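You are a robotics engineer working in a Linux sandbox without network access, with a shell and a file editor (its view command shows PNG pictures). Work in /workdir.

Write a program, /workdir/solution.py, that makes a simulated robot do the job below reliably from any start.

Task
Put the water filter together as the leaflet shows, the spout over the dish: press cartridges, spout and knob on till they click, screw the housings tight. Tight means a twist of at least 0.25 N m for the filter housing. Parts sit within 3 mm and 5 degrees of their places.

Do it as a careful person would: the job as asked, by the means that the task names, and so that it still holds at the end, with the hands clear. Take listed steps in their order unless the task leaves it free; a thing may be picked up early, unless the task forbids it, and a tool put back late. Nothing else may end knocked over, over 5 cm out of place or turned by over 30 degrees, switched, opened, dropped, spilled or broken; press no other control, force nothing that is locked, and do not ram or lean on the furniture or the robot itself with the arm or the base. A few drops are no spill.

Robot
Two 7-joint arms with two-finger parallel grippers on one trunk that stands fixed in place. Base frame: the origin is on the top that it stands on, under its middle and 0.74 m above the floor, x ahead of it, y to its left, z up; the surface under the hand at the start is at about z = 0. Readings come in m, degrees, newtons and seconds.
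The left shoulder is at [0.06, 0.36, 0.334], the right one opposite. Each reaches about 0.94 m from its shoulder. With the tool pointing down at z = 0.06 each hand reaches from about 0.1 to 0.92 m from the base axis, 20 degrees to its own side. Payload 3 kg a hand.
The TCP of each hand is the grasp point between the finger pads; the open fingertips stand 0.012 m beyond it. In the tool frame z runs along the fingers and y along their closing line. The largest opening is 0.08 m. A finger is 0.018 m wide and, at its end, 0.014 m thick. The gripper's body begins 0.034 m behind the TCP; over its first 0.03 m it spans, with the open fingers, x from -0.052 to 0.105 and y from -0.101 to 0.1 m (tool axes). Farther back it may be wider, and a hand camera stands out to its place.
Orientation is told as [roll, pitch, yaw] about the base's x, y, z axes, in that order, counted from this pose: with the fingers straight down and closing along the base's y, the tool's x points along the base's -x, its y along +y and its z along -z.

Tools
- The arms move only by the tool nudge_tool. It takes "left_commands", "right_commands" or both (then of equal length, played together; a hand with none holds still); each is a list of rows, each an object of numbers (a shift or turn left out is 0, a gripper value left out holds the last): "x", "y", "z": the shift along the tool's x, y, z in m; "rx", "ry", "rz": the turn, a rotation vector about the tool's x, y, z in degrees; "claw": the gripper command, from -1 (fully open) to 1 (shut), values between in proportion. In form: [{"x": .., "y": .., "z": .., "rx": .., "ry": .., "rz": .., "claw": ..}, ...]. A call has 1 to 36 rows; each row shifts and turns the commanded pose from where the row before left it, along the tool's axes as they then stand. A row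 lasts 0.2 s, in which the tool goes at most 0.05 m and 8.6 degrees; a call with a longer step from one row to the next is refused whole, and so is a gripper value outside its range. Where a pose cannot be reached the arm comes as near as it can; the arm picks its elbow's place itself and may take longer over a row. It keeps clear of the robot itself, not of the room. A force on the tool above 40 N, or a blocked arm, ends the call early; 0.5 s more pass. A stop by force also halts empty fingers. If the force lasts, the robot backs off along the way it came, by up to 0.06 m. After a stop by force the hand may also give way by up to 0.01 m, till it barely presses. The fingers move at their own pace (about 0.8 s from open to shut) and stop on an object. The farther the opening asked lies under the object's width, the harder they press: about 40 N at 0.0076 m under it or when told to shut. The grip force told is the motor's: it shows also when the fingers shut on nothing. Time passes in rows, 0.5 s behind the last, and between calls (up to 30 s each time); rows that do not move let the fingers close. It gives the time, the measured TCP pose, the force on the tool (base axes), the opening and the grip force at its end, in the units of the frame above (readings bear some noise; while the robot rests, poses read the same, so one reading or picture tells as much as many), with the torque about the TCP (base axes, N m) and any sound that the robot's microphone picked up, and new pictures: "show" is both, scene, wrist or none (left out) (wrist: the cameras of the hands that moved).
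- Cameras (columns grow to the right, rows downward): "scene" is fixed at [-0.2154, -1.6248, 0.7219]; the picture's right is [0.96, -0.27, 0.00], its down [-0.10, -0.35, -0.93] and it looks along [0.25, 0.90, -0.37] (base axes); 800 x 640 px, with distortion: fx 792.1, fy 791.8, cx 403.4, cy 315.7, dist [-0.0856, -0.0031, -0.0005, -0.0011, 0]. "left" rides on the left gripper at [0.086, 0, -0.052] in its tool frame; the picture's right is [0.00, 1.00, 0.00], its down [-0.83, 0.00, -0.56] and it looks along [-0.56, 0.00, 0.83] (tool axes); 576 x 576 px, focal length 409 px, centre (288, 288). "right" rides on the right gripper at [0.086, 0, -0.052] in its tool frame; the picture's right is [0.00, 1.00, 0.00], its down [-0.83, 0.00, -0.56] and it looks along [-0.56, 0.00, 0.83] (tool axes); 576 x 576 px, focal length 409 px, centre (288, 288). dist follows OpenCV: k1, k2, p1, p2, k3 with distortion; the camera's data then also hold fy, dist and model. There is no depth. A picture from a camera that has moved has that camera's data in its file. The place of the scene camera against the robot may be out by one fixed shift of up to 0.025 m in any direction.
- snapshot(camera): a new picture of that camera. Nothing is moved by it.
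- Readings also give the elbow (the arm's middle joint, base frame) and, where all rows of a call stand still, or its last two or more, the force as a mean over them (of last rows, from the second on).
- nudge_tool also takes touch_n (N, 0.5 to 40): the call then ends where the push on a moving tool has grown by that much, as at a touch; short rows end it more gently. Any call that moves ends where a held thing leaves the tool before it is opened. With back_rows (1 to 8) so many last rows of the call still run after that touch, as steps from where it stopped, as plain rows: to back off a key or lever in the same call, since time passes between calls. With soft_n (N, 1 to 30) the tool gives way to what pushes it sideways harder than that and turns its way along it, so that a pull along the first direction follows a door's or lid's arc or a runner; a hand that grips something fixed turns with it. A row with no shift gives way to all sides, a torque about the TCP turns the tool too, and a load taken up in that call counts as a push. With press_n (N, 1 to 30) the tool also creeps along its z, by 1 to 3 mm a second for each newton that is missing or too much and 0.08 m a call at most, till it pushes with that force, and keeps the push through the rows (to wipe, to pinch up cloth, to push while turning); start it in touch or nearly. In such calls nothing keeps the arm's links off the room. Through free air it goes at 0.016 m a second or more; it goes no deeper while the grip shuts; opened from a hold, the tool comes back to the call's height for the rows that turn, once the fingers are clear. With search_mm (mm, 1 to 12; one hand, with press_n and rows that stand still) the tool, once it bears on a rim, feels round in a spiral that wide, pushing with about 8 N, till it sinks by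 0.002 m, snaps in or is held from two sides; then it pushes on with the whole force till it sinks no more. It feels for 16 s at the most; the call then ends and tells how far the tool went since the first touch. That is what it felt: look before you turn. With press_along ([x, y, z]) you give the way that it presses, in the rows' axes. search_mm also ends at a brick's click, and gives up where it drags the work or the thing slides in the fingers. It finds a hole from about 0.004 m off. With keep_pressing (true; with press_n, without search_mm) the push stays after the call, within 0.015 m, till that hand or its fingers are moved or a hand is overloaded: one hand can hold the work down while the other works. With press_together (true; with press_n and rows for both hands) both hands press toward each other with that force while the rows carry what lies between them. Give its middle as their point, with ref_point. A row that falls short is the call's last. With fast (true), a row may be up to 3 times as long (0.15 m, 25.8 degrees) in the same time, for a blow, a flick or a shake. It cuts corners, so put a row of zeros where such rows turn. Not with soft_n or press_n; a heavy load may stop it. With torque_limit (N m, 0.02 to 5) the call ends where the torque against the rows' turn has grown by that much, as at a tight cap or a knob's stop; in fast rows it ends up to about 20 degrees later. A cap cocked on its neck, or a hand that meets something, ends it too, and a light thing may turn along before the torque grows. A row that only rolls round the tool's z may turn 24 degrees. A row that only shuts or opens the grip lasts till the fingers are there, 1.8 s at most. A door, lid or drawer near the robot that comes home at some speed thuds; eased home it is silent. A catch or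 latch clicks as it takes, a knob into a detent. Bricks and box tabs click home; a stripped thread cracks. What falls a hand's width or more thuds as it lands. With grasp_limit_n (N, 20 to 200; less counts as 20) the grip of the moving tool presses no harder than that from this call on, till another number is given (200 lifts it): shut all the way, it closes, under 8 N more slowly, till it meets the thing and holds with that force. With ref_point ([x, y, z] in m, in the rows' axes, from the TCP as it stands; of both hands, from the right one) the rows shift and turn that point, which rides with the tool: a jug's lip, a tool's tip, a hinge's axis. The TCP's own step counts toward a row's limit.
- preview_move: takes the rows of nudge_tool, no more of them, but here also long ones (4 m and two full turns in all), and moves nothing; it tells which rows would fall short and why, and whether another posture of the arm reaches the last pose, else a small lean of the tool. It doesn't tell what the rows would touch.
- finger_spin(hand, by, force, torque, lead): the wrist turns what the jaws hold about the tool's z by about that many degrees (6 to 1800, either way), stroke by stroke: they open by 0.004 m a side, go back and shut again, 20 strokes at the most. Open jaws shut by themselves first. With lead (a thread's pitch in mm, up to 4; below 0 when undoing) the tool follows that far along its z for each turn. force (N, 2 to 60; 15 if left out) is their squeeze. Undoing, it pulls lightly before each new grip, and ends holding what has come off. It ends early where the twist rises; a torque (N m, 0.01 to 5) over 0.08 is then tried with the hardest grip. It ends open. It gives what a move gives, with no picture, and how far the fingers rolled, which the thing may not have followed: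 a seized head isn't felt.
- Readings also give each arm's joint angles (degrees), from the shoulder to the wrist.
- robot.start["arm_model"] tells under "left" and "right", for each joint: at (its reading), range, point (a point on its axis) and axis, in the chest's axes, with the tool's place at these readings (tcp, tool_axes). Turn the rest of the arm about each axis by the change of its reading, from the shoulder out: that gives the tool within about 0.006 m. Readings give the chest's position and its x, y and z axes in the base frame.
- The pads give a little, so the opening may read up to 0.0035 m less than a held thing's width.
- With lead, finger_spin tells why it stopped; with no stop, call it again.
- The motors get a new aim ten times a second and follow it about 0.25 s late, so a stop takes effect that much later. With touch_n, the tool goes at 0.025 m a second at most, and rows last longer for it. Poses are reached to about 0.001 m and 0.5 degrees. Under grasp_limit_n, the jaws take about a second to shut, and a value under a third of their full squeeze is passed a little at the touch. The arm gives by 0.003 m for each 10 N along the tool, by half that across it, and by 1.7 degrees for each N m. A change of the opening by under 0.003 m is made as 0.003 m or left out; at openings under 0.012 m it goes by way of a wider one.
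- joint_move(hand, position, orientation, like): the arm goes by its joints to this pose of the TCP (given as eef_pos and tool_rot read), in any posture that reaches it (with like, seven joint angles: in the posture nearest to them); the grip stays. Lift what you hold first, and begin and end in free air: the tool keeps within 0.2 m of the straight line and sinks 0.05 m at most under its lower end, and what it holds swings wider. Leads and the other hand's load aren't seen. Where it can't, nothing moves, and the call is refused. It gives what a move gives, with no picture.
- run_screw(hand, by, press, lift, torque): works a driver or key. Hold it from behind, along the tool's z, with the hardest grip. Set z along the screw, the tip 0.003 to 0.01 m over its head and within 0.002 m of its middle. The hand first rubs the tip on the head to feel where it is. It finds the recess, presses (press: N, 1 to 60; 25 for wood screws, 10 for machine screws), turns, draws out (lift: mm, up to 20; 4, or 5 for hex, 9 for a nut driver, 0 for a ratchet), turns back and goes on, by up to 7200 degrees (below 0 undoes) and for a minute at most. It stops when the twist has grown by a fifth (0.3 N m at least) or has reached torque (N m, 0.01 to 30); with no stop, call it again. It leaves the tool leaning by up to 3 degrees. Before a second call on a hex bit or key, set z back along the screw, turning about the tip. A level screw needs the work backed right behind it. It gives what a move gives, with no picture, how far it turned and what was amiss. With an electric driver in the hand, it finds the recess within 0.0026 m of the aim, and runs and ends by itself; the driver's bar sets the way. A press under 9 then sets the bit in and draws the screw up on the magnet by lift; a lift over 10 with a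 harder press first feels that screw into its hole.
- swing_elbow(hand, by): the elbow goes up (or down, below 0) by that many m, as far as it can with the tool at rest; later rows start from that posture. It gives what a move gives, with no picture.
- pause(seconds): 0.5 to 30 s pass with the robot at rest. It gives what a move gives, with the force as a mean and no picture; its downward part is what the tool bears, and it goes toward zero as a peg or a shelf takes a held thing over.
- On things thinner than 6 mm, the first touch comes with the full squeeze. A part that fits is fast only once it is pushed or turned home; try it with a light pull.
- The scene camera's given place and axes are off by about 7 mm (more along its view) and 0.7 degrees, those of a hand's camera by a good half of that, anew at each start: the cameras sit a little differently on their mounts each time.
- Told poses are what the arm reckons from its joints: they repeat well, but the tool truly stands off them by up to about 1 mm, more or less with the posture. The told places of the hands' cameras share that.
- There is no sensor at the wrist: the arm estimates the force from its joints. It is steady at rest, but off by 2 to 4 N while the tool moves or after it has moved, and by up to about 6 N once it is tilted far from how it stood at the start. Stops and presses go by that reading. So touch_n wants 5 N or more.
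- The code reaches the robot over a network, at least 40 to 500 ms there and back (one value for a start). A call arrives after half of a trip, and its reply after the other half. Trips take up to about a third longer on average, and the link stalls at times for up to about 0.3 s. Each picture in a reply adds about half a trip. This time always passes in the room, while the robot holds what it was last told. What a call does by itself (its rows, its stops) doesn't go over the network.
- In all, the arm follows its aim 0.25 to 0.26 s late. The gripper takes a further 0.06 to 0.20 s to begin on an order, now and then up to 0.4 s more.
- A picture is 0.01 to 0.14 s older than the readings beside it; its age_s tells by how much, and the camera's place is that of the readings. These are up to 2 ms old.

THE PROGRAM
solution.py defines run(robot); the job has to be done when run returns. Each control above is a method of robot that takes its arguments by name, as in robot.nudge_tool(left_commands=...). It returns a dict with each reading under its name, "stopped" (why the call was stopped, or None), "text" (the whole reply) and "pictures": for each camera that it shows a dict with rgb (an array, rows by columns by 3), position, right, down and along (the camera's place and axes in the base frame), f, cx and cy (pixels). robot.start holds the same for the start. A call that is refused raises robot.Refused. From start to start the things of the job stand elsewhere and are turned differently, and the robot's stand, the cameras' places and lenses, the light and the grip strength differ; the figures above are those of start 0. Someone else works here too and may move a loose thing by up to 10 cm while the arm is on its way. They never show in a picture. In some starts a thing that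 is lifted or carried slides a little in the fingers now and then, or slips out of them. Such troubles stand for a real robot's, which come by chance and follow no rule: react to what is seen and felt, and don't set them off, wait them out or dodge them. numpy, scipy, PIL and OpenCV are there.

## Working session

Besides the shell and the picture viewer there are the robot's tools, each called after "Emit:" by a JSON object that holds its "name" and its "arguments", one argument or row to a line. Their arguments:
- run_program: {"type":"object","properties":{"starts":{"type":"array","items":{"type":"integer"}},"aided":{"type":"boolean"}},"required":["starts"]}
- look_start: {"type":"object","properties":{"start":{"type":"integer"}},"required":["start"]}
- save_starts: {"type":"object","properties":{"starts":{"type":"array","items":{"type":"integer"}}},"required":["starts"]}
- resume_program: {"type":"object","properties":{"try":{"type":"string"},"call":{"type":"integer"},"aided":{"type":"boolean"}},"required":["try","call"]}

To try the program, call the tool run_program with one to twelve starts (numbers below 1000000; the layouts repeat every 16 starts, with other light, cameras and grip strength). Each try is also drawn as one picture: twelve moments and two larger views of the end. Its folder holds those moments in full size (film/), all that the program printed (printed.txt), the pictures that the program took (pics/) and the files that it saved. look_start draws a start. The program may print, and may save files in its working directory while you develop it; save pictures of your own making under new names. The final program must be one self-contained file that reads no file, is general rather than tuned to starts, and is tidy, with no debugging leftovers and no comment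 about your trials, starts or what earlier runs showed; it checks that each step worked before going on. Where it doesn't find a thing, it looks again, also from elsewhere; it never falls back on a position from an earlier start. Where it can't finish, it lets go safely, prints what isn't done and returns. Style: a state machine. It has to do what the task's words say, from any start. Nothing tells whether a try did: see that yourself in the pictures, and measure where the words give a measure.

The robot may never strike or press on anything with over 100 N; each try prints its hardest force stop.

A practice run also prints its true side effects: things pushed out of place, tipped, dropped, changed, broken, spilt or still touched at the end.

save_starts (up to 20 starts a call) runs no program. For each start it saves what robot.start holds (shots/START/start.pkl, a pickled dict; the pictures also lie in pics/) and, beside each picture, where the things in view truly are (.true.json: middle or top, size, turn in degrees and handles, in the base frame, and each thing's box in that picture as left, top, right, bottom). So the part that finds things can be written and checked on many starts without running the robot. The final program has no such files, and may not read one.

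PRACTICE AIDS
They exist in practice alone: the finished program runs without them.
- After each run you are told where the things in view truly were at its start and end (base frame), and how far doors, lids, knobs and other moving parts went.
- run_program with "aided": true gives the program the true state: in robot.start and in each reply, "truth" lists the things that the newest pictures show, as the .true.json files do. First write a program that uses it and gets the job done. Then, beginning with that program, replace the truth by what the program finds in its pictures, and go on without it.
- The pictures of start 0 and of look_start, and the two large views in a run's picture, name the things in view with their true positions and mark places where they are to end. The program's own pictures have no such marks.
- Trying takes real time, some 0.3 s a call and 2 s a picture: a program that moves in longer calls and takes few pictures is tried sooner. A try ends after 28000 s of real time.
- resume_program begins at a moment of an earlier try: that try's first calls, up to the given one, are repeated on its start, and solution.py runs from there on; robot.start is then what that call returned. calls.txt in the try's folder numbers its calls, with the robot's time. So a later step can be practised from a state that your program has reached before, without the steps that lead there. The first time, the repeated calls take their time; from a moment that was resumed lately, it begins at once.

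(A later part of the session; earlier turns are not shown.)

View /workdir/v/a.png

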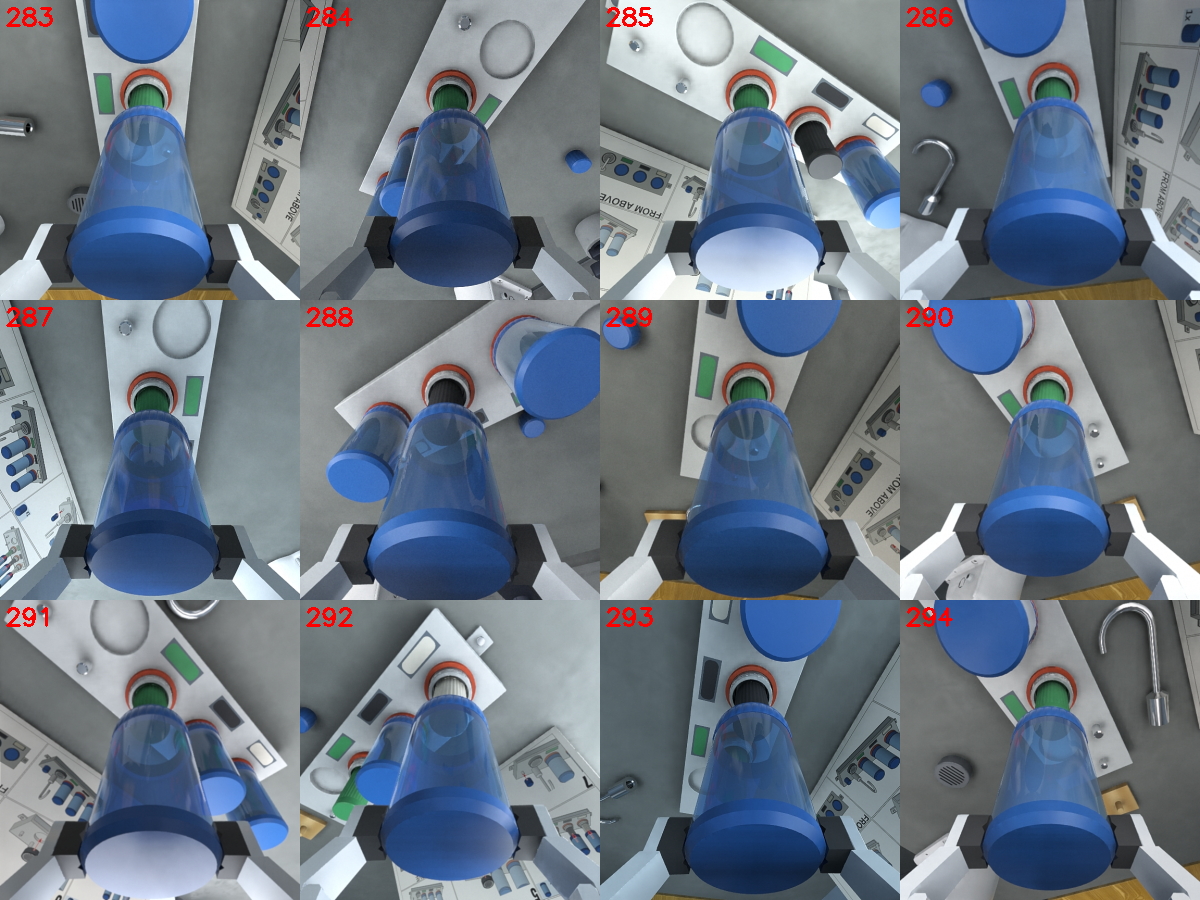

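Emit:
{"name": "run_program", "arguments": {
  "starts": [295,296,297,298,299,300,301,302,303,304,305,306]
}}

```text
start 295: the program ran to its end; ended at 1717 s after 687 calls; force stops 2, the hardest at 40 N; side effects: none; picture: runs/067_start295/film.png
truly, at the start (base frame, m): seal ring middle [0.508, -0.092, 0.004], turned 140.0 degrees; seal ring middle [0.257, -0.168, 0.004], turned -98.0 degrees; seal ring middle [0.189, -0.264, 0.004], turned 82.0 degrees; drip dish middle [0.27, -0.415, 0.01], turned -18.0 degrees; sediment cartridge middle [0.34, 0.233, 0.017], turned -30.0 degrees; filter housing middle [0.309, 0.042, 0.028], turned -111.0 degrees; carbon cartridge middle [0.408, 0.355, 0.017], turned -97.0 degrees; filter housing middle [0.279, 0.385, 0.028], turned -48.0 degrees; filter housing middle [0.466, 0.188, 0.028], turned 145.0 degrees; spout middle [0.464, -0.286, 0.014], turned 108.0 degrees; tap knob middle [0.33, -0.118, 0.013], turned -88.0 degrees; leaflet middle [0.677, 0.007, 0.133], turned -90.0 degrees; spout rest middle [0.4, -0.35, 0.014], turned -90.0 degrees
truly, at the end (base frame, m): seal ring middle [0.418, -0.099, 0.034], turned 141.0 degrees; seal ring middle [0.418, -0.015, 0.034], turned -98.0 degrees; seal ring middle [0.418, 0.07, 0.034], turned 117.0 degrees; drip dish middle [0.39, -0.172, 0.032], turned -60.0 degrees; filter housing middle [0.418, 0.07, 0.087], turned -64.0 degrees; filter housing middle [0.418, -0.1, 0.087], turned 105.0 degrees; filter housing middle [0.418, -0.015, 0.087], turned -137.0 degrees; spout middle [0.421, -0.172, 0.105], turned -90.0 degrees; tap knob middle [0.43, -0.228, 0.043], turned 48.0 degrees
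Setback: stopped in row 26 (left hand): the held thing left the tool; the commanded pose is now the measured one
Setback: stopped in row 7 (left hand): the held thing left the tool; the commanded pose is now the measured one
Setback: the way is out of reach
Setback: stopped in row 6 (left hand): the held thing left the tool; the commanded pose is now the measured one
Setback: stopped in row 12 (left hand): the held thing left the tool; the commanded pose is now the measured one

start 296: the program ran to its end; ended at 938 s after 405 calls; force stops 0; side effects: none; picture: runs/067_start296/film.png
truly, at the start (base frame, m): seal ring middle [0.5, -0.196, 0.004], turned 17.0 degrees; seal ring middle [0.232, -0.12, 0.004], turned 38.0 degrees; seal ring middle [0.204, -0.015, 0.004], turned 6.0 degrees; sediment cartridge middle [0.494, -0.039, 0.017], turned 100.0 degrees; filter housing middle [0.272, 0.125, 0.028], turned 32.0 degrees; carbon cartridge middle [0.484, 0.073, 0.017], turned 11.0 degrees; filter housing middle [0.439, 0.143, 0.028], turned 10.0 degrees; filter housing middle [0.409, 0.256, 0.028], turned -81.0 degrees; spout middle [0.392, -0.521, 0.009], turned -150.0 degrees; tap knob middle [0.318, 0.003, 0.013], turned -37.0 degrees; leaflet middle [0.666, -0.103, 0.133], turned -89.0 degrees; spout rest middle [0.324, -0.426, 0.014], turned -114.0 degrees
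truly, at the end (base frame, m): seal ring middle [0.418, -0.151, 0.034], turned 19.0 degrees; seal ring middle [0.418, -0.064, 0.034], turned 42.0 degrees; seal ring middle [0.418, 0.02, 0.034], turned 3.0 degrees; drip dish middle [0.109, -0.245, 0.01], turned -4.0 degrees; sediment cartridge middle [0.536, -0.194, 0.017], turned -139.0 degrees; filter housing middle [0.272, 0.125, 0.028], turned 32.0 degrees; carbon cartridge middle [0.418, -0.065, 0.073], turned 26.0 degrees; filter housing middle [0.439, 0.143, 0.028], turned 10.0 degrees; mineral cartridge middle [0.418, -0.15, 0.073], turned 91.0 degrees; filter housing middle [0.409, 0.256, 0.028], turned -81.0 degrees; spout middle [0.392, -0.521, 0.009], turned -150.0 degrees; tap knob middle [0.318, 0.003, 0.013], turned -37.0 degrees
Setback: there is no way to the white cartridge
Setback: there is no way to the white cartridge
Setback: there is no way to the white cartridge
Setback: there is no way to the white cartridge
Not done: a white cartridge isn't fitted.
Not done: a housing isn't fitted.
Not done: a housing isn't fitted.
Not done: a housing isn't fitted.
Not done: a dish isn't fitted.
Not done: a spout isn't fitted.
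Not done: a knob isn't fitted.

start 297: the program ran to its end; ended at 1346 s after 582 calls; force stops 0; side effects: none; picture: runs/067_start297/film.png
truly, at the start (base frame, m): seal ring middle [0.5, 0.154, 0.004], turned 32.0 degrees; seal ring middle [0.249, 0.15, 0.004], turned 155.0 degrees; seal ring middle [0.498, -0.078, 0.004], turned 168.0 degrees; sediment cartridge middle [0.282, 0.008, 0.017], turned -120.0 degrees; filter housing middle [0.361, 0.161, 0.028], turned -171.0 degrees; carbon cartridge middle [0.326, 0.351, 0.017], turned -114.0 degrees; filter housing middle [0.498, 0.305, 0.028], turned 169.0 degrees; mineral cartridge middle [0.167, 0.103, 0.017], turned 147.0 degrees; filter housing middle [0.189, 0.255, 0.028], turned -108.0 degrees; spout middle [0.512, -0.007, 0.014], turned 77.0 degrees; tap knob middle [0.44, -0.448, 0.013], turned 105.0 degrees; leaflet middle [0.669, -0.06, 0.133], turned -90.0 degrees; spout rest middle [0.4, -0.35, 0.014], turned -90.0 degrees
truly, at the end (base frame, m): seal ring middle [0.418, 0.069, 0.034], turned 30.0 degrees; seal ring middle [0.419, -0.015, 0.034], turned 155.0 degrees; seal ring middle [0.419, -0.1, 0.034], turned -178.0 degrees; drip dish middle [0.389, -0.172, 0.032], turned -109.0 degrees; filter housing middle [0.418, 0.07, 0.087], turned 117.0 degrees; filter housing middle [0.418, -0.015, 0.087], turned -119.0 degrees; filter housing middle [0.418, -0.1, 0.087], turned 107.0 degrees; spout middle [0.421, -0.172, 0.105], turned -90.0 degrees; tap knob middle [0.43, -0.228, 0.043], turned 104.0 degrees

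start 298: the program ran to its end; ended at 1833 s after 753 calls; force stops 1, the hardest at 40 N; side effects: none; picture: runs/067_start298/film.png
truly, at the start (base frame, m): seal ring middle [0.198, 0.112, 0.004], turned -96.0 degrees; seal ring middle [0.128, -0.118, 0.004], turned -31.0 degrees; seal ring middle [0.202, 0.021, 0.004], turned 180.0 degrees; drip dish middle [0.496, -0.134, 0.01], turned 124.0 degrees; sediment cartridge middle [0.201, 0.349, 0.017], turned -107.0 degrees; filter housing middle [0.256, 0.212, 0.028], turned 7.0 degrees; carbon cartridge middle [0.337, 0.308, 0.017], turned -100.0 degrees; filter housing middle [0.517, 0.234, 0.028], turned 94.0 degrees; mineral cartridge middle [0.303, 0.064, 0.017], turned -55.0 degrees; filter housing middle [0.097, 0.181, 0.028], turned 5.0 degrees; spout middle [0.219, -0.106, 0.009], turned 49.0 degrees; tap knob middle [0.508, 0.025, 0.013], turned 164.0 degrees; leaflet middle [0.669, -0.005, 0.133], turned -91.0 degrees
truly, at the end (base frame, m): seal ring middle [0.419, 0.085, 0.034], turned -93.0 degrees; seal ring middle [0.418, 0.171, 0.034], turned -20.0 degrees; seal ring middle [0.419, 0.0, 0.034], turned 180.0 degrees; drip dish middle [0.389, -0.072, 0.032], turned 154.0 degrees; filter housing middle [0.418, 0.0, 0.087], turned 146.0 degrees; filter housing middle [0.418, 0.17, 0.087], turned -167.0 degrees; filter housing middle [0.418, 0.085, 0.087], turned -173.0 degrees; spout middle [0.421, -0.072, 0.105], turned -90.0 degrees; tap knob middle [0.542, 0.067, 0.015], turned 100.0 degrees
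Setback: stopped in row 5 (left hand): the held thing left the tool; the commanded pose is now the measured one
Setback: there is no way to the knob
Setback: there is no way to the knob
Setback: there is no way to the knob
Setback: there is no way to the knob
Not done: a knob isn't fitted.

start 299: the program ran to its end; ended at 2700 s after 1237 calls; force stops 0; side effects: none; picture: runs/067_start299/film.png
truly, at the start (base frame, m): seal ring middle [0.248, 0.044, 0.004], turned -7.0 degrees; seal ring middle [0.182, -0.059, 0.004], turned -52.0 degrees; seal ring middle [0.306, -0.1, 0.004], turned 95.0 degrees; drip dish middle [0.306, -0.303, 0.01], turned -94.0 degrees; sediment cartridge middle [0.327, -0.006, 0.017], turned -86.0 degrees; filter housing middle [0.308, 0.164, 0.028], turned -172.0 degrees; carbon cartridge middle [0.512, 0.242, 0.017], turned -63.0 degrees; filter housing middle [0.329, 0.31, 0.028], turned -142.0 degrees; mineral cartridge middle [0.331, 0.079, 0.043], turned 179.0 degrees; filter housing middle [0.155, 0.128, 0.028], turned -106.0 degrees; spout middle [0.18, -0.17, 0.009], turned -154.0 degrees; tap knob middle [0.524, -0.107, 0.013], turned 123.0 degrees; leaflet middle [0.663, -0.108, 0.133], turned -88.0 degrees; spout rest middle [0.4, -0.35, 0.014], turned -90.0 degrees
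truly, at the end (base frame, m): seal ring middle [0.418, 0.07, 0.034], turned -15.0 degrees; seal ring middle [0.418, -0.016, 0.034], turned -59.0 degrees; seal ring middle [0.418, -0.101, 0.034], turned 95.0 degrees; drip dish middle [0.389, -0.172, 0.032], turned -172.0 degrees; filter housing middle [0.418, -0.015, 0.087], turned -172.0 degrees; filter housing middle [0.418, 0.07, 0.087], turned 168.0 degrees; filter housing middle [0.418, -0.1, 0.087], turned 122.0 degrees; spout middle [0.421, -0.172, 0.105], turned -90.0 degrees; tap knob middle [0.43, -0.228, 0.043], turned 47.0 degrees
Setback: stopped in row 21 (left hand): the held thing left the tool; the commanded pose is now the measured one
Setback: the seal ring isn't on its seat
Setback: stopped in row 18 (right hand): the held thing left the tool; the commanded pose is now the measured one
Setback: stopped in row 27 (right hand): the held thing left the tool; the commanded pose is now the measured one
Setback: the housing isn't where it was
Setback: stopped in row 7 (left hand): the held thing left the tool; the commanded pose is now the measured one
Setback: the housing isn't where it was
Setback: the housing isn't where it was
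Setback: there is no way to the housing
Setback: the housing has slid in the fingers
Setback: the housing can't be carried on
Setback: stopped in row 5 (left hand): the held thing left the tool; the commanded pose is now the measured one
Setback: the way is out of reach

start 300: the program ran to its end; ended at 1628 s after 665 calls; force stops 0; side effects: none; picture: runs/067_start300/film.png
truly, at the start (base frame, m): seal ring middle [0.293, -0.167, 0.004], turned 147.0 degrees; seal ring middle [0.515, -0.125, 0.004], turned -162.0 degrees; seal ring middle [0.513, -0.265, 0.004], turned 6.0 degrees; drip dish middle [0.195, -0.278, 0.01], turned -122.0 degrees; sediment cartridge middle [0.228, 0.224, 0.017], turned -21.0 degrees; filter housing middle [0.587, 0.253, 0.028], turned -45.0 degrees; carbon cartridge middle [0.195, -0.033, 0.017], turned 178.0 degrees; filter housing middle [0.205, 0.297, 0.028], turned -91.0 degrees; mineral cartridge middle [0.291, 0.079, 0.017], turned 68.0 degrees; filter housing middle [0.405, 0.241, 0.028], turned -147.0 degrees; spout middle [0.49, -0.133, 0.075], turned 162.0 degrees; tap knob middle [0.188, -0.101, 0.013], turned 96.0 degrees; leaflet middle [0.669, -0.06, 0.133], turned -90.0 degrees; spout rest middle [0.4, -0.35, 0.014], turned -90.0 degrees
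truly, at the end (base frame, m): seal ring middle [0.417, -0.1, 0.034], turned 178.0 degrees; seal ring middle [0.419, 0.07, 0.034], turned -56.0 degrees; seal ring middle [0.419, -0.015, 0.034], turned 24.0 degrees; drip dish middle [0.389, -0.172, 0.032], turned 160.0 degrees; filter housing middle [0.418, -0.015, 0.087], turned 164.0 degrees; filter housing middle [0.418, -0.1, 0.087], turned 86.0 degrees; filter housing middle [0.418, 0.07, 0.087], turned 163.0 degrees; spout middle [0.421, -0.172, 0.105], turned -90.0 degrees; tap knob middle [0.43, -0.228, 0.043], turned 78.0 degrees; tea basket middle [0.3, 0.85, 0.031], turned -90.0 degrees
Setback: stopped in row 7 (right hand): the held thing left the tool; the commanded pose is now the measured one
Setback: stopped in row 21 (right hand): the held thing left the tool; the commanded pose is now the measured one
Setback: the seal ring isn't on its seat
Setback: stopped in row 30 (left hand): the held thing left the tool; the commanded pose is now the measured one
Setback: stopped in row 13 (left hand): the held thing left the tool; the commanded pose is now the measured one
Setback: the housing has slid in the fingers

start 301: the program ran to its end; ended at 1621 s after 741 calls; force stops 1, the hardest at 40 N; side effects: none; picture: runs/067_start301/film.png
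truly, at the start (base frame, m): seal ring middle [0.507, 0.211, 0.004], turned -77.0 degrees; seal ring middle [0.153, 0.144, 0.004], turned -96.0 degrees; seal ring middle [0.297, 0.099, 0.004], turned 76.0 degrees; drip dish middle [0.2, -0.228, 0.01], turned -48.0 degrees; sediment cartridge middle [0.555, 0.42, 0.017], turned 142.0 degrees; filter housing middle [0.432, 0.523, 0.028], turned 95.0 degrees; carbon cartridge middle [0.386, 0.407, 0.017], turned -136.0 degrees; filter housing middle [0.268, 0.349, 0.028], turned 136.0 degrees; mineral cartridge middle [0.199, 0.471, 0.017], turned -137.0 degrees; filter housing middle [0.289, 0.215, 0.028], turned 82.0 degrees; spout middle [0.479, -0.229, 0.015], turned -124.0 degrees; tap knob middle [0.546, -0.135, 0.013], turned -99.0 degrees; leaflet middle [0.669, 0.14, 0.133], turned -90.0 degrees; spout rest middle [0.47, -0.179, 0.014], turned -90.0 degrees
truly, at the end (base frame, m): seal ring middle [0.418, 0.186, 0.034], turned -73.0 degrees; seal ring middle [0.419, 0.27, 0.034], turned -92.0 degrees; seal ring middle [0.418, 0.1, 0.034], turned 78.0 degrees; drip dish middle [0.389, 0.028, 0.032], turned -92.0 degrees; filter housing middle [0.418, 0.185, 0.087], turned -115.0 degrees; filter housing middle [0.418, 0.1, 0.087], turned 69.0 degrees; filter housing middle [0.418, 0.27, 0.087], turned -121.0 degrees; spout middle [0.421, 0.028, 0.105], turned -90.0 degrees; tap knob middle [0.43, -0.028, 0.043], turned -45.0 degrees
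Setback: stopped in row 20 (left hand): the held thing left the tool; the commanded pose is now the measured one
Setback: the black cartridge isn't where it was
Setback: stopped in row 6 (left hand): the held thing left the tool; the commanded pose is now the measured one
Setback: stopped in row 21 (left hand): the held thing left the tool; the commanded pose is now the measured one

start 302: the program ran to its end; ended at 1476 s after 632 calls; force stops 0; side effects: none; picture: runs/067_start302/film.png
truly, at the start (base frame, m): seal ring middle [0.187, 0.276, 0.004], turned 7.0 degrees; seal ring middle [0.21, -0.338, 0.004], turned -98.0 degrees; seal ring middle [0.315, 0.009, 0.004], turned -175.0 degrees; drip dish middle [0.421, -0.495, 0.01], turned -106.0 degrees; sediment cartridge middle [0.382, 0.325, 0.017], turned 67.0 degrees; filter housing middle [0.185, -0.068, 0.028], turned 7.0 degrees; carbon cartridge middle [0.173, 0.039, 0.017], turned -134.0 degrees; filter housing middle [0.303, 0.196, 0.028], turned -27.0 degrees; mineral cartridge middle [0.324, 0.101, 0.017], turned 64.0 degrees; filter housing middle [0.52, 0.139, 0.028], turned 160.0 degrees; spout middle [0.179, -0.192, 0.009], turned 69.0 degrees; tap knob middle [0.274, -0.072, 0.013], turned 140.0 degrees; leaflet middle [0.586, -0.154, 0.133], turned -97.0 degrees; spout rest middle [0.4, -0.35, 0.014], turned -90.0 degrees
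truly, at the end (base frame, m): seal ring middle [0.419, 0.07, 0.034], turned 1.0 degrees; seal ring middle [0.418, -0.1, 0.034], turned -97.0 degrees; seal ring middle [0.418, -0.016, 0.034], turned -170.0 degrees; drip dish middle [0.39, -0.171, 0.032], turned -132.0 degrees; filter housing middle [0.418, 0.07, 0.087], turned -162.0 degrees; filter housing middle [0.418, -0.1, 0.087], turned -115.0 degrees; filter housing middle [0.418, -0.015, 0.087], turned -92.0 degrees; spout middle [0.421, -0.172, 0.105], turned -91.0 degrees; tap knob middle [0.43, -0.228, 0.043], turned 19.0 degrees
Setback: the seal ring isn't on its seat
Setback: the seal ring has slid in the fingers
Setback: the seal ring isn't on its seat
Setback: the seal ring has slid in the fingers

start 303: the program ran to its end; ended at 1364 s after 566 calls; force stops 1, the hardest at 40 N; side effects: none; picture: runs/067_start303/film.png
truly, at the start (base frame, m): seal ring middle [0.3, -0.075, 0.004], turned -16.0 degrees; seal ring middle [0.217, 0.167, 0.004], turned 130.0 degrees; seal ring middle [0.238, -0.329, 0.004], turned -137.0 degrees; drip dish middle [0.33, -0.47, 0.01], turned 25.0 degrees; sediment cartridge middle [0.299, 0.055, 0.017], turned -76.0 degrees; filter housing middle [0.304, 0.282, 0.028], turned -177.0 degrees; carbon cartridge middle [0.545, 0.37, 0.017], turned -66.0 degrees; mineral cartridge middle [0.162, 0.028, 0.017], turned -88.0 degrees; filter housing middle [0.428, 0.283, 0.028], turned 120.0 degrees; spout middle [0.313, -0.147, 0.015], turned -95.0 degrees; tap knob middle [0.504, -0.132, 0.013], turned 19.0 degrees; leaflet middle [0.655, -0.027, 0.133], turned -87.0 degrees; spout rest middle [0.4, -0.35, 0.014], turned -90.0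 degrees
truly, at the end (base frame, m): filter housing middle [0.418, -0.015, 0.087], turned -152.0 degrees; filter housing middle [0.418, -0.1, 0.087], turned -105.0 degrees
Setback: the knob isn't in the fingers

start 304: the program ran to its end; ended at 1542 s after 627 calls; force stops 1, the hardest at 40 N; side effects: none; picture: runs/067_start304/film.png
truly, at the start (base frame, m): seal ring middle [0.104, -0.149, 0.004], turned -34.0 degrees; seal ring middle [0.192, -0.5, 0.004], turned -36.0 degrees; seal ring middle [0.212, -0.297, 0.004], turned -8.0 degrees; drip dish middle [0.302, -0.499, 0.01], turned -41.0 degrees; sediment cartridge middle [0.461, 0.128, 0.017], turned -101.0 degrees; filter housing middle [0.082, 0.22, 0.028], turned -9.0 degrees; carbon cartridge middle [0.325, 0.126, 0.017], turned 12.0 degrees; filter housing middle [0.142, 0.055, 0.028], turned -158.0 degrees; mineral cartridge middle [0.327, 0.322, 0.017], turned 171.0 degrees; filter housing middle [0.504, 0.273, 0.028], turned -45.0 degrees; spout middle [0.419, -0.09, 0.075], turned -102.0 degrees; tap knob middle [0.267, -0.135, 0.013], turned 117.0 degrees; leaflet middle [0.619, -0.11, 0.133], turned -90.0 degrees; spout rest middle [0.35, -0.4, 0.014], turned -90.0 degrees
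truly, at the end (base frame, m): seal ring middle [0.368, -0.064, 0.034], turned 168.0 degrees; seal ring middle [0.368, 0.019, 0.034], turned -46.0 degrees; seal ring middle [0.369, -0.15, 0.034], turned 154.0 degrees; drip dish middle [0.339, -0.221, 0.032], turned -85.0 degrees; filter housing middle [0.368, -0.15, 0.087], turned -167.0 degrees; filter housing middle [0.368, 0.02, 0.087], turned -106.0 degrees; filter housing middle [0.368, -0.065, 0.087], turned 103.0 degrees; spout middle [0.371, -0.222, 0.105], turned -91.0 degrees; tap knob middle [0.38, -0.278, 0.043], turned -92.0 degrees
Setback: the seal ring doesn't go onto its seat
Setback: the seal ring has slid in the fingers
Setback: the seal ring isn't on its seat

start 305: the program ran to its end; ended at 1536 s after 630 calls; force stops 0; side effects: none; picture: runs/067_start305/film.png
truly, at the start (base frame, m): seal ring middle [0.292, 0.124, 0.004], turned 83.0 degrees; drip dish middle [0.188, -0.243, 0.01], turned -17.0 degrees; sediment cartridge middle [0.362, 0.441, 0.017], turned -44.0 degrees; filter housing middle [0.54, 0.433, 0.028], turned 37.0 degrees; carbon cartridge middle [0.532, 0.186, 0.017], turned 49.0 degrees; filter housing middle [0.231, 0.337, 0.028], turned -122.0 degrees; mineral cartridge middle [0.513, 0.118, 0.017], turned -173.0 degrees; filter housing middle [0.407, 0.317, 0.028], turned 147.0 degrees; spout middle [0.441, -0.259, 0.016], turned 103.0 degrees; leaflet middle [0.669, 0.04, 0.133], turned -90.0 degrees
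truly, at the end (base frame, m): seal ring middle [0.419, 0.085, 0.034], turned 82.0 degrees; seal ring middle [0.418, 0.171, 0.034], turned -45.0 degrees; seal ring middle [0.417, 0.0, 0.034], turned -33.0 degrees; drip dish middle [0.389, -0.071, 0.032], turned -136.0 degrees; filter housing middle [0.418, 0.085, 0.087], turned -153.0 degrees; filter housing middle [0.418, 0.17, 0.087], turned -108.0 degrees; filter housing middle [0.418, 0.0, 0.087], turned -13.0 degrees; spout middle [0.421, -0.071, 0.105], turned -92.0 degrees; tap knob middle [0.43, -0.128, 0.043], turned -46.0 degrees
Setback: stopped in row 8 (right hand): the held thing left the tool; the commanded pose is now the measured one
Setback: stopped in row 5 (left hand): the held thing left the tool; the commanded pose is now the measured one

start 306: the program ran to its end; ended at 1475 s after 576 calls; force stops 0; side effects: none; picture: runs/067_start306/film.png
truly, at the start (base frame, m): seal ring middle [0.295, 0.059, 0.004], turned -179.0 degrees; seal ring middle [0.207, 0.16, 0.004], turned -176.0 degrees; seal ring middle [0.285, -0.042, 0.004], turned 69.0 degrees; drip dish middle [0.227, -0.223, 0.01], turned 39.0 degrees; sediment cartridge middle [0.393, 0.419, 0.017], turned -68.0 degrees; filter housing middle [0.344, 0.264, 0.028], turned 43.0 degrees; carbon cartridge middle [0.492, 0.195, 0.017], turned 86.0 degrees; filter housing middle [0.192, 0.27, 0.028], turned 107.0 degrees; mineral cartridge middle [0.499, 0.04, 0.017], turned 158.0 degrees; filter housing middle [0.596, 0.344, 0.028], turned 89.0 degrees; spout middle [0.36, -0.396, 0.009], turned 144.0 degrees; tap knob middle [0.594, -0.237, 0.013], turned -81.0 degrees; leaflet middle [0.659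, 0.042, 0.133], turned -88.0 degrees; spout rest middle [0.406, -0.293, 0.014], turned -91.0 degrees
truly, at the end (base frame, m): seal ring middle [0.418, 0.085, 0.034], turned -178.0 degrees; seal ring middle [0.418, 0.17, 0.034], turned -178.0 degrees; seal ring middle [0.417, 0.0, 0.034], turned 69.0 degrees; drip dish middle [0.389, -0.072, 0.032], turned -4.0 degrees; filter housing middle [0.418, 0.0, 0.087], turned -124.0 degrees; filter housing middle [0.418, 0.085, 0.087], turned -122.0 degrees; filter housing middle [0.418, 0.17, 0.087], turned -170.0 degrees; spout middle [0.421, -0.072, 0.105], turned -89.0 degrees; tap knob middle [0.43, -0.128, 0.043], turned -21.0 degrees
```

View /workdir/runs/067_start296/film.png

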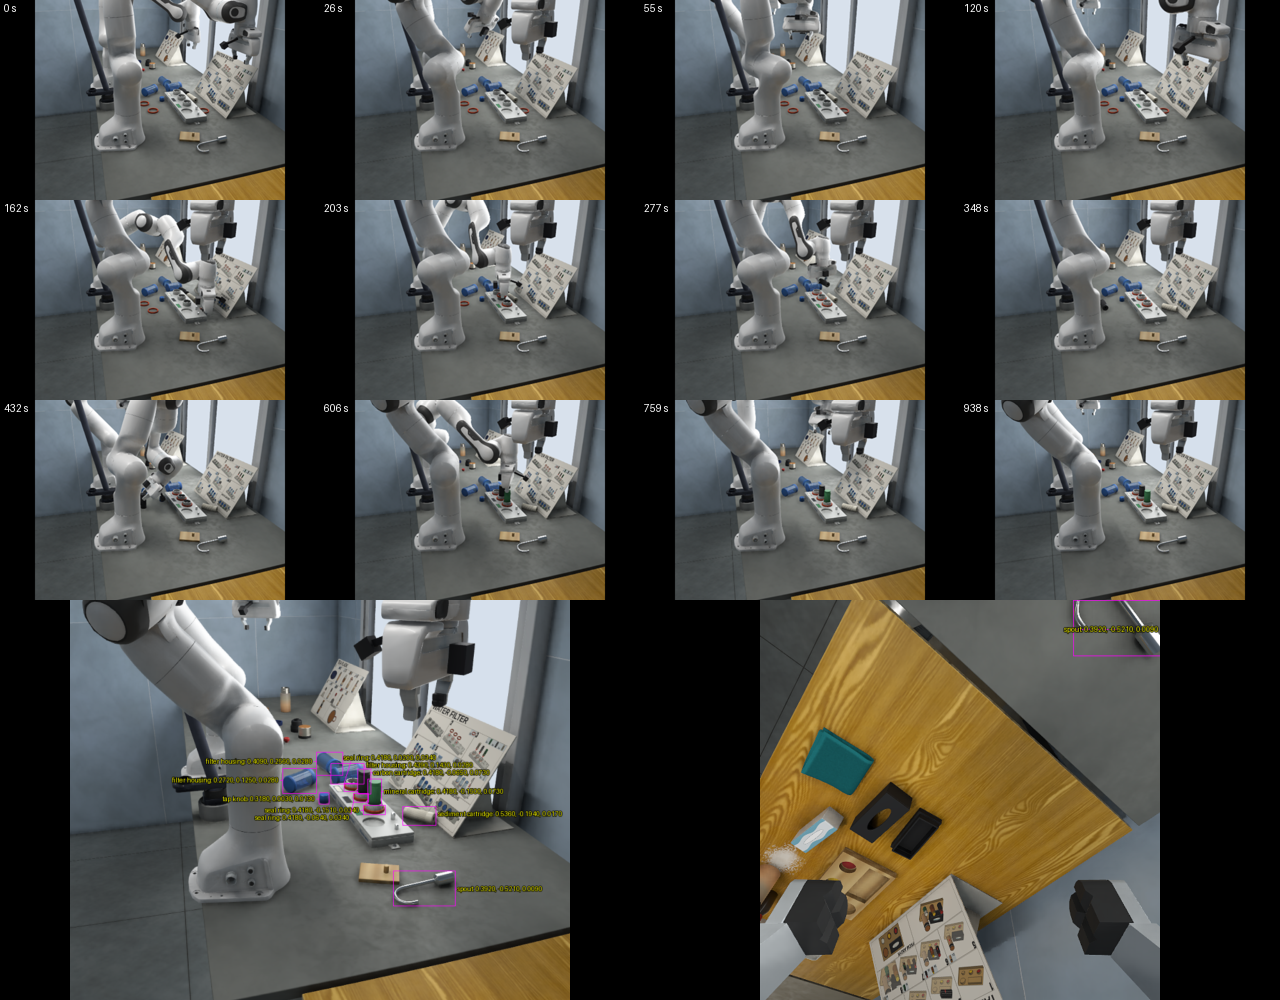

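View /workdir/runs/067_start298/film.png

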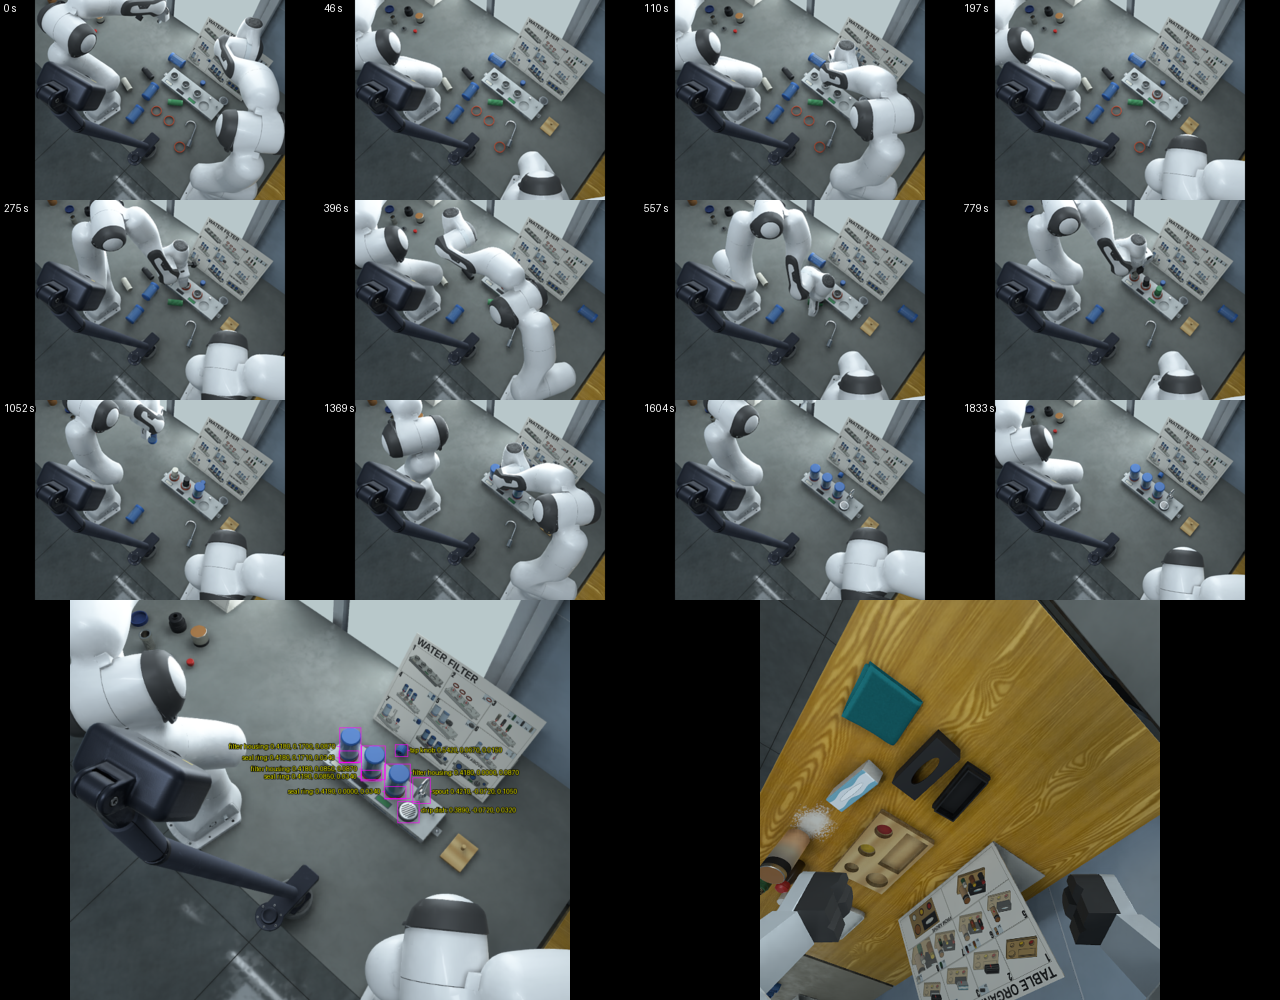

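View /workdir/runs/067_start303/film.png

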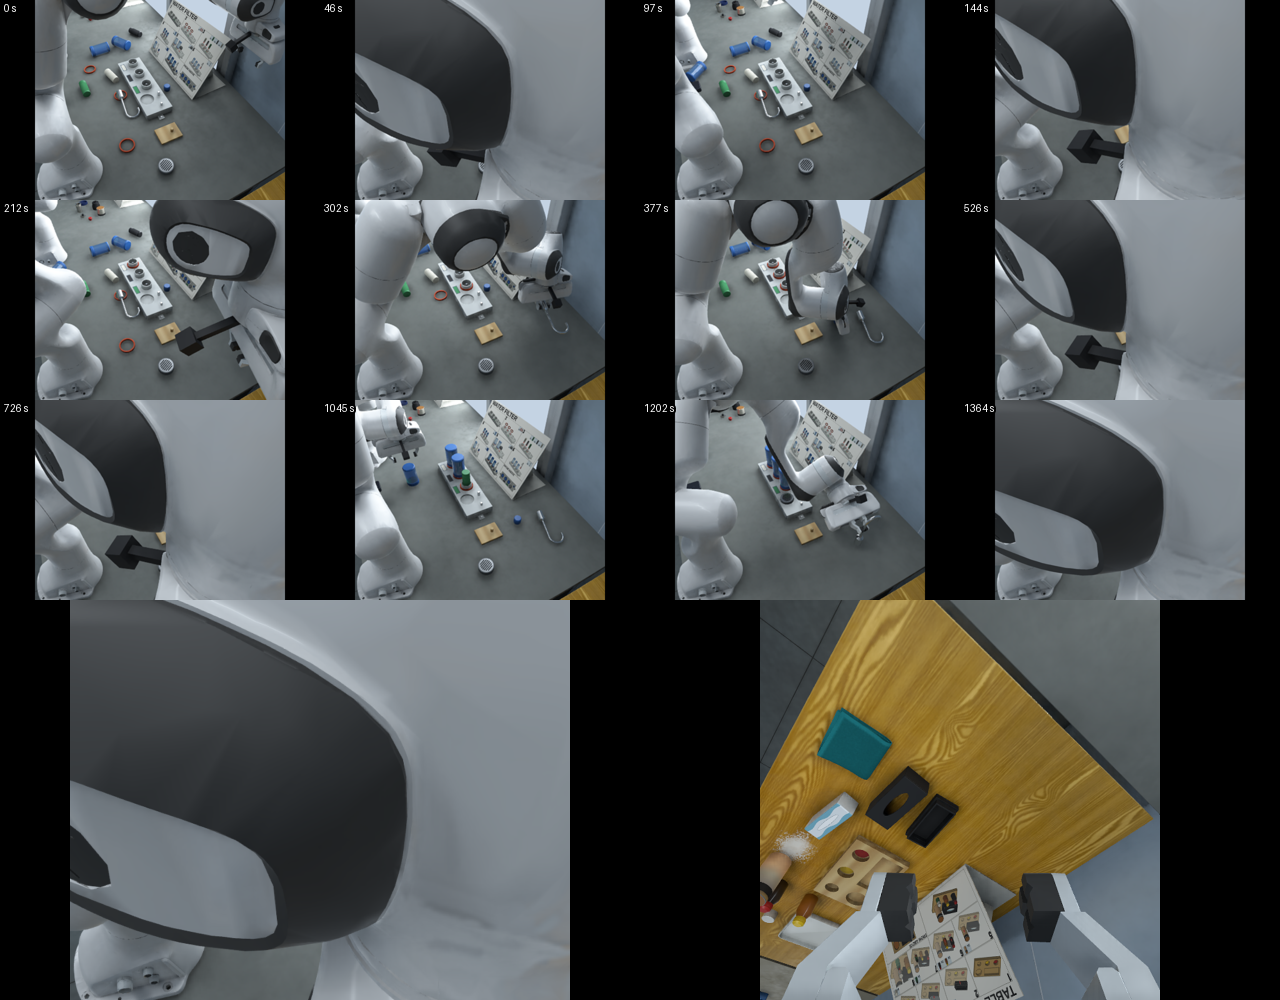

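```bash
cd /workdir && wc -l src/*.py; ls dev
```

```text
    12 src/00_head.py
    96 src/10_geometry.py
    89 src/20_kinematics.py
    96 src/30_solids.py
   217 src/40_vision.py
   214 src/45_shapes.py
   145 src/50_finding.py
   435 src/55_world.py
   153 src/60_arm.py
   148 src/62_routes.py
    91 src/64_grips.py
   478 src/66_planning.py
   442 src/70_job.py
  2616 total
base0.py
build.sh
cal.pkl
cams262.pkl
cands.py
cands.sh
carts.py
chaos.py
cover.py
cshow.py
cv.py
data.py
dishfit.py
drops.py
e_reach.py
edit.py
ep.py
ep.sh
epd.py
episodes.pkl
epv.py
ev.sh
evalvis.py
exp.sh
fitbase.py
fs.py
fs.sh
held.py
heldv.py
hooks.py
jit.py
jt.sh
kin0.py
lg.sh
lib.py
meas.py
mem.py
mini.py
mont.py
mouth.py
others.py
plansim.py
prof.py
ps.sh
psall.sh
pv.py
resurvey.py
ringmap.py
rolls.py
rv.py
slide.py
slips.py
slog.py
spfit.py
sres.py
st.sh
stress.py
survey0.py
upend.py
w262.pkl
why.py
world16.pkl
world17.pkl
world18.pkl
world19.pkl
world20.pkl
world21.pkl
world22.pkl
world23.pkl
world24.pkl
world25.pkl
world26.pkl
world27.pkl
world28.pkl
world29.pkl
world30.pkl
world31.pkl
x_arms.py
x_drop.py
x_resume.py
x_ringoff.py
```

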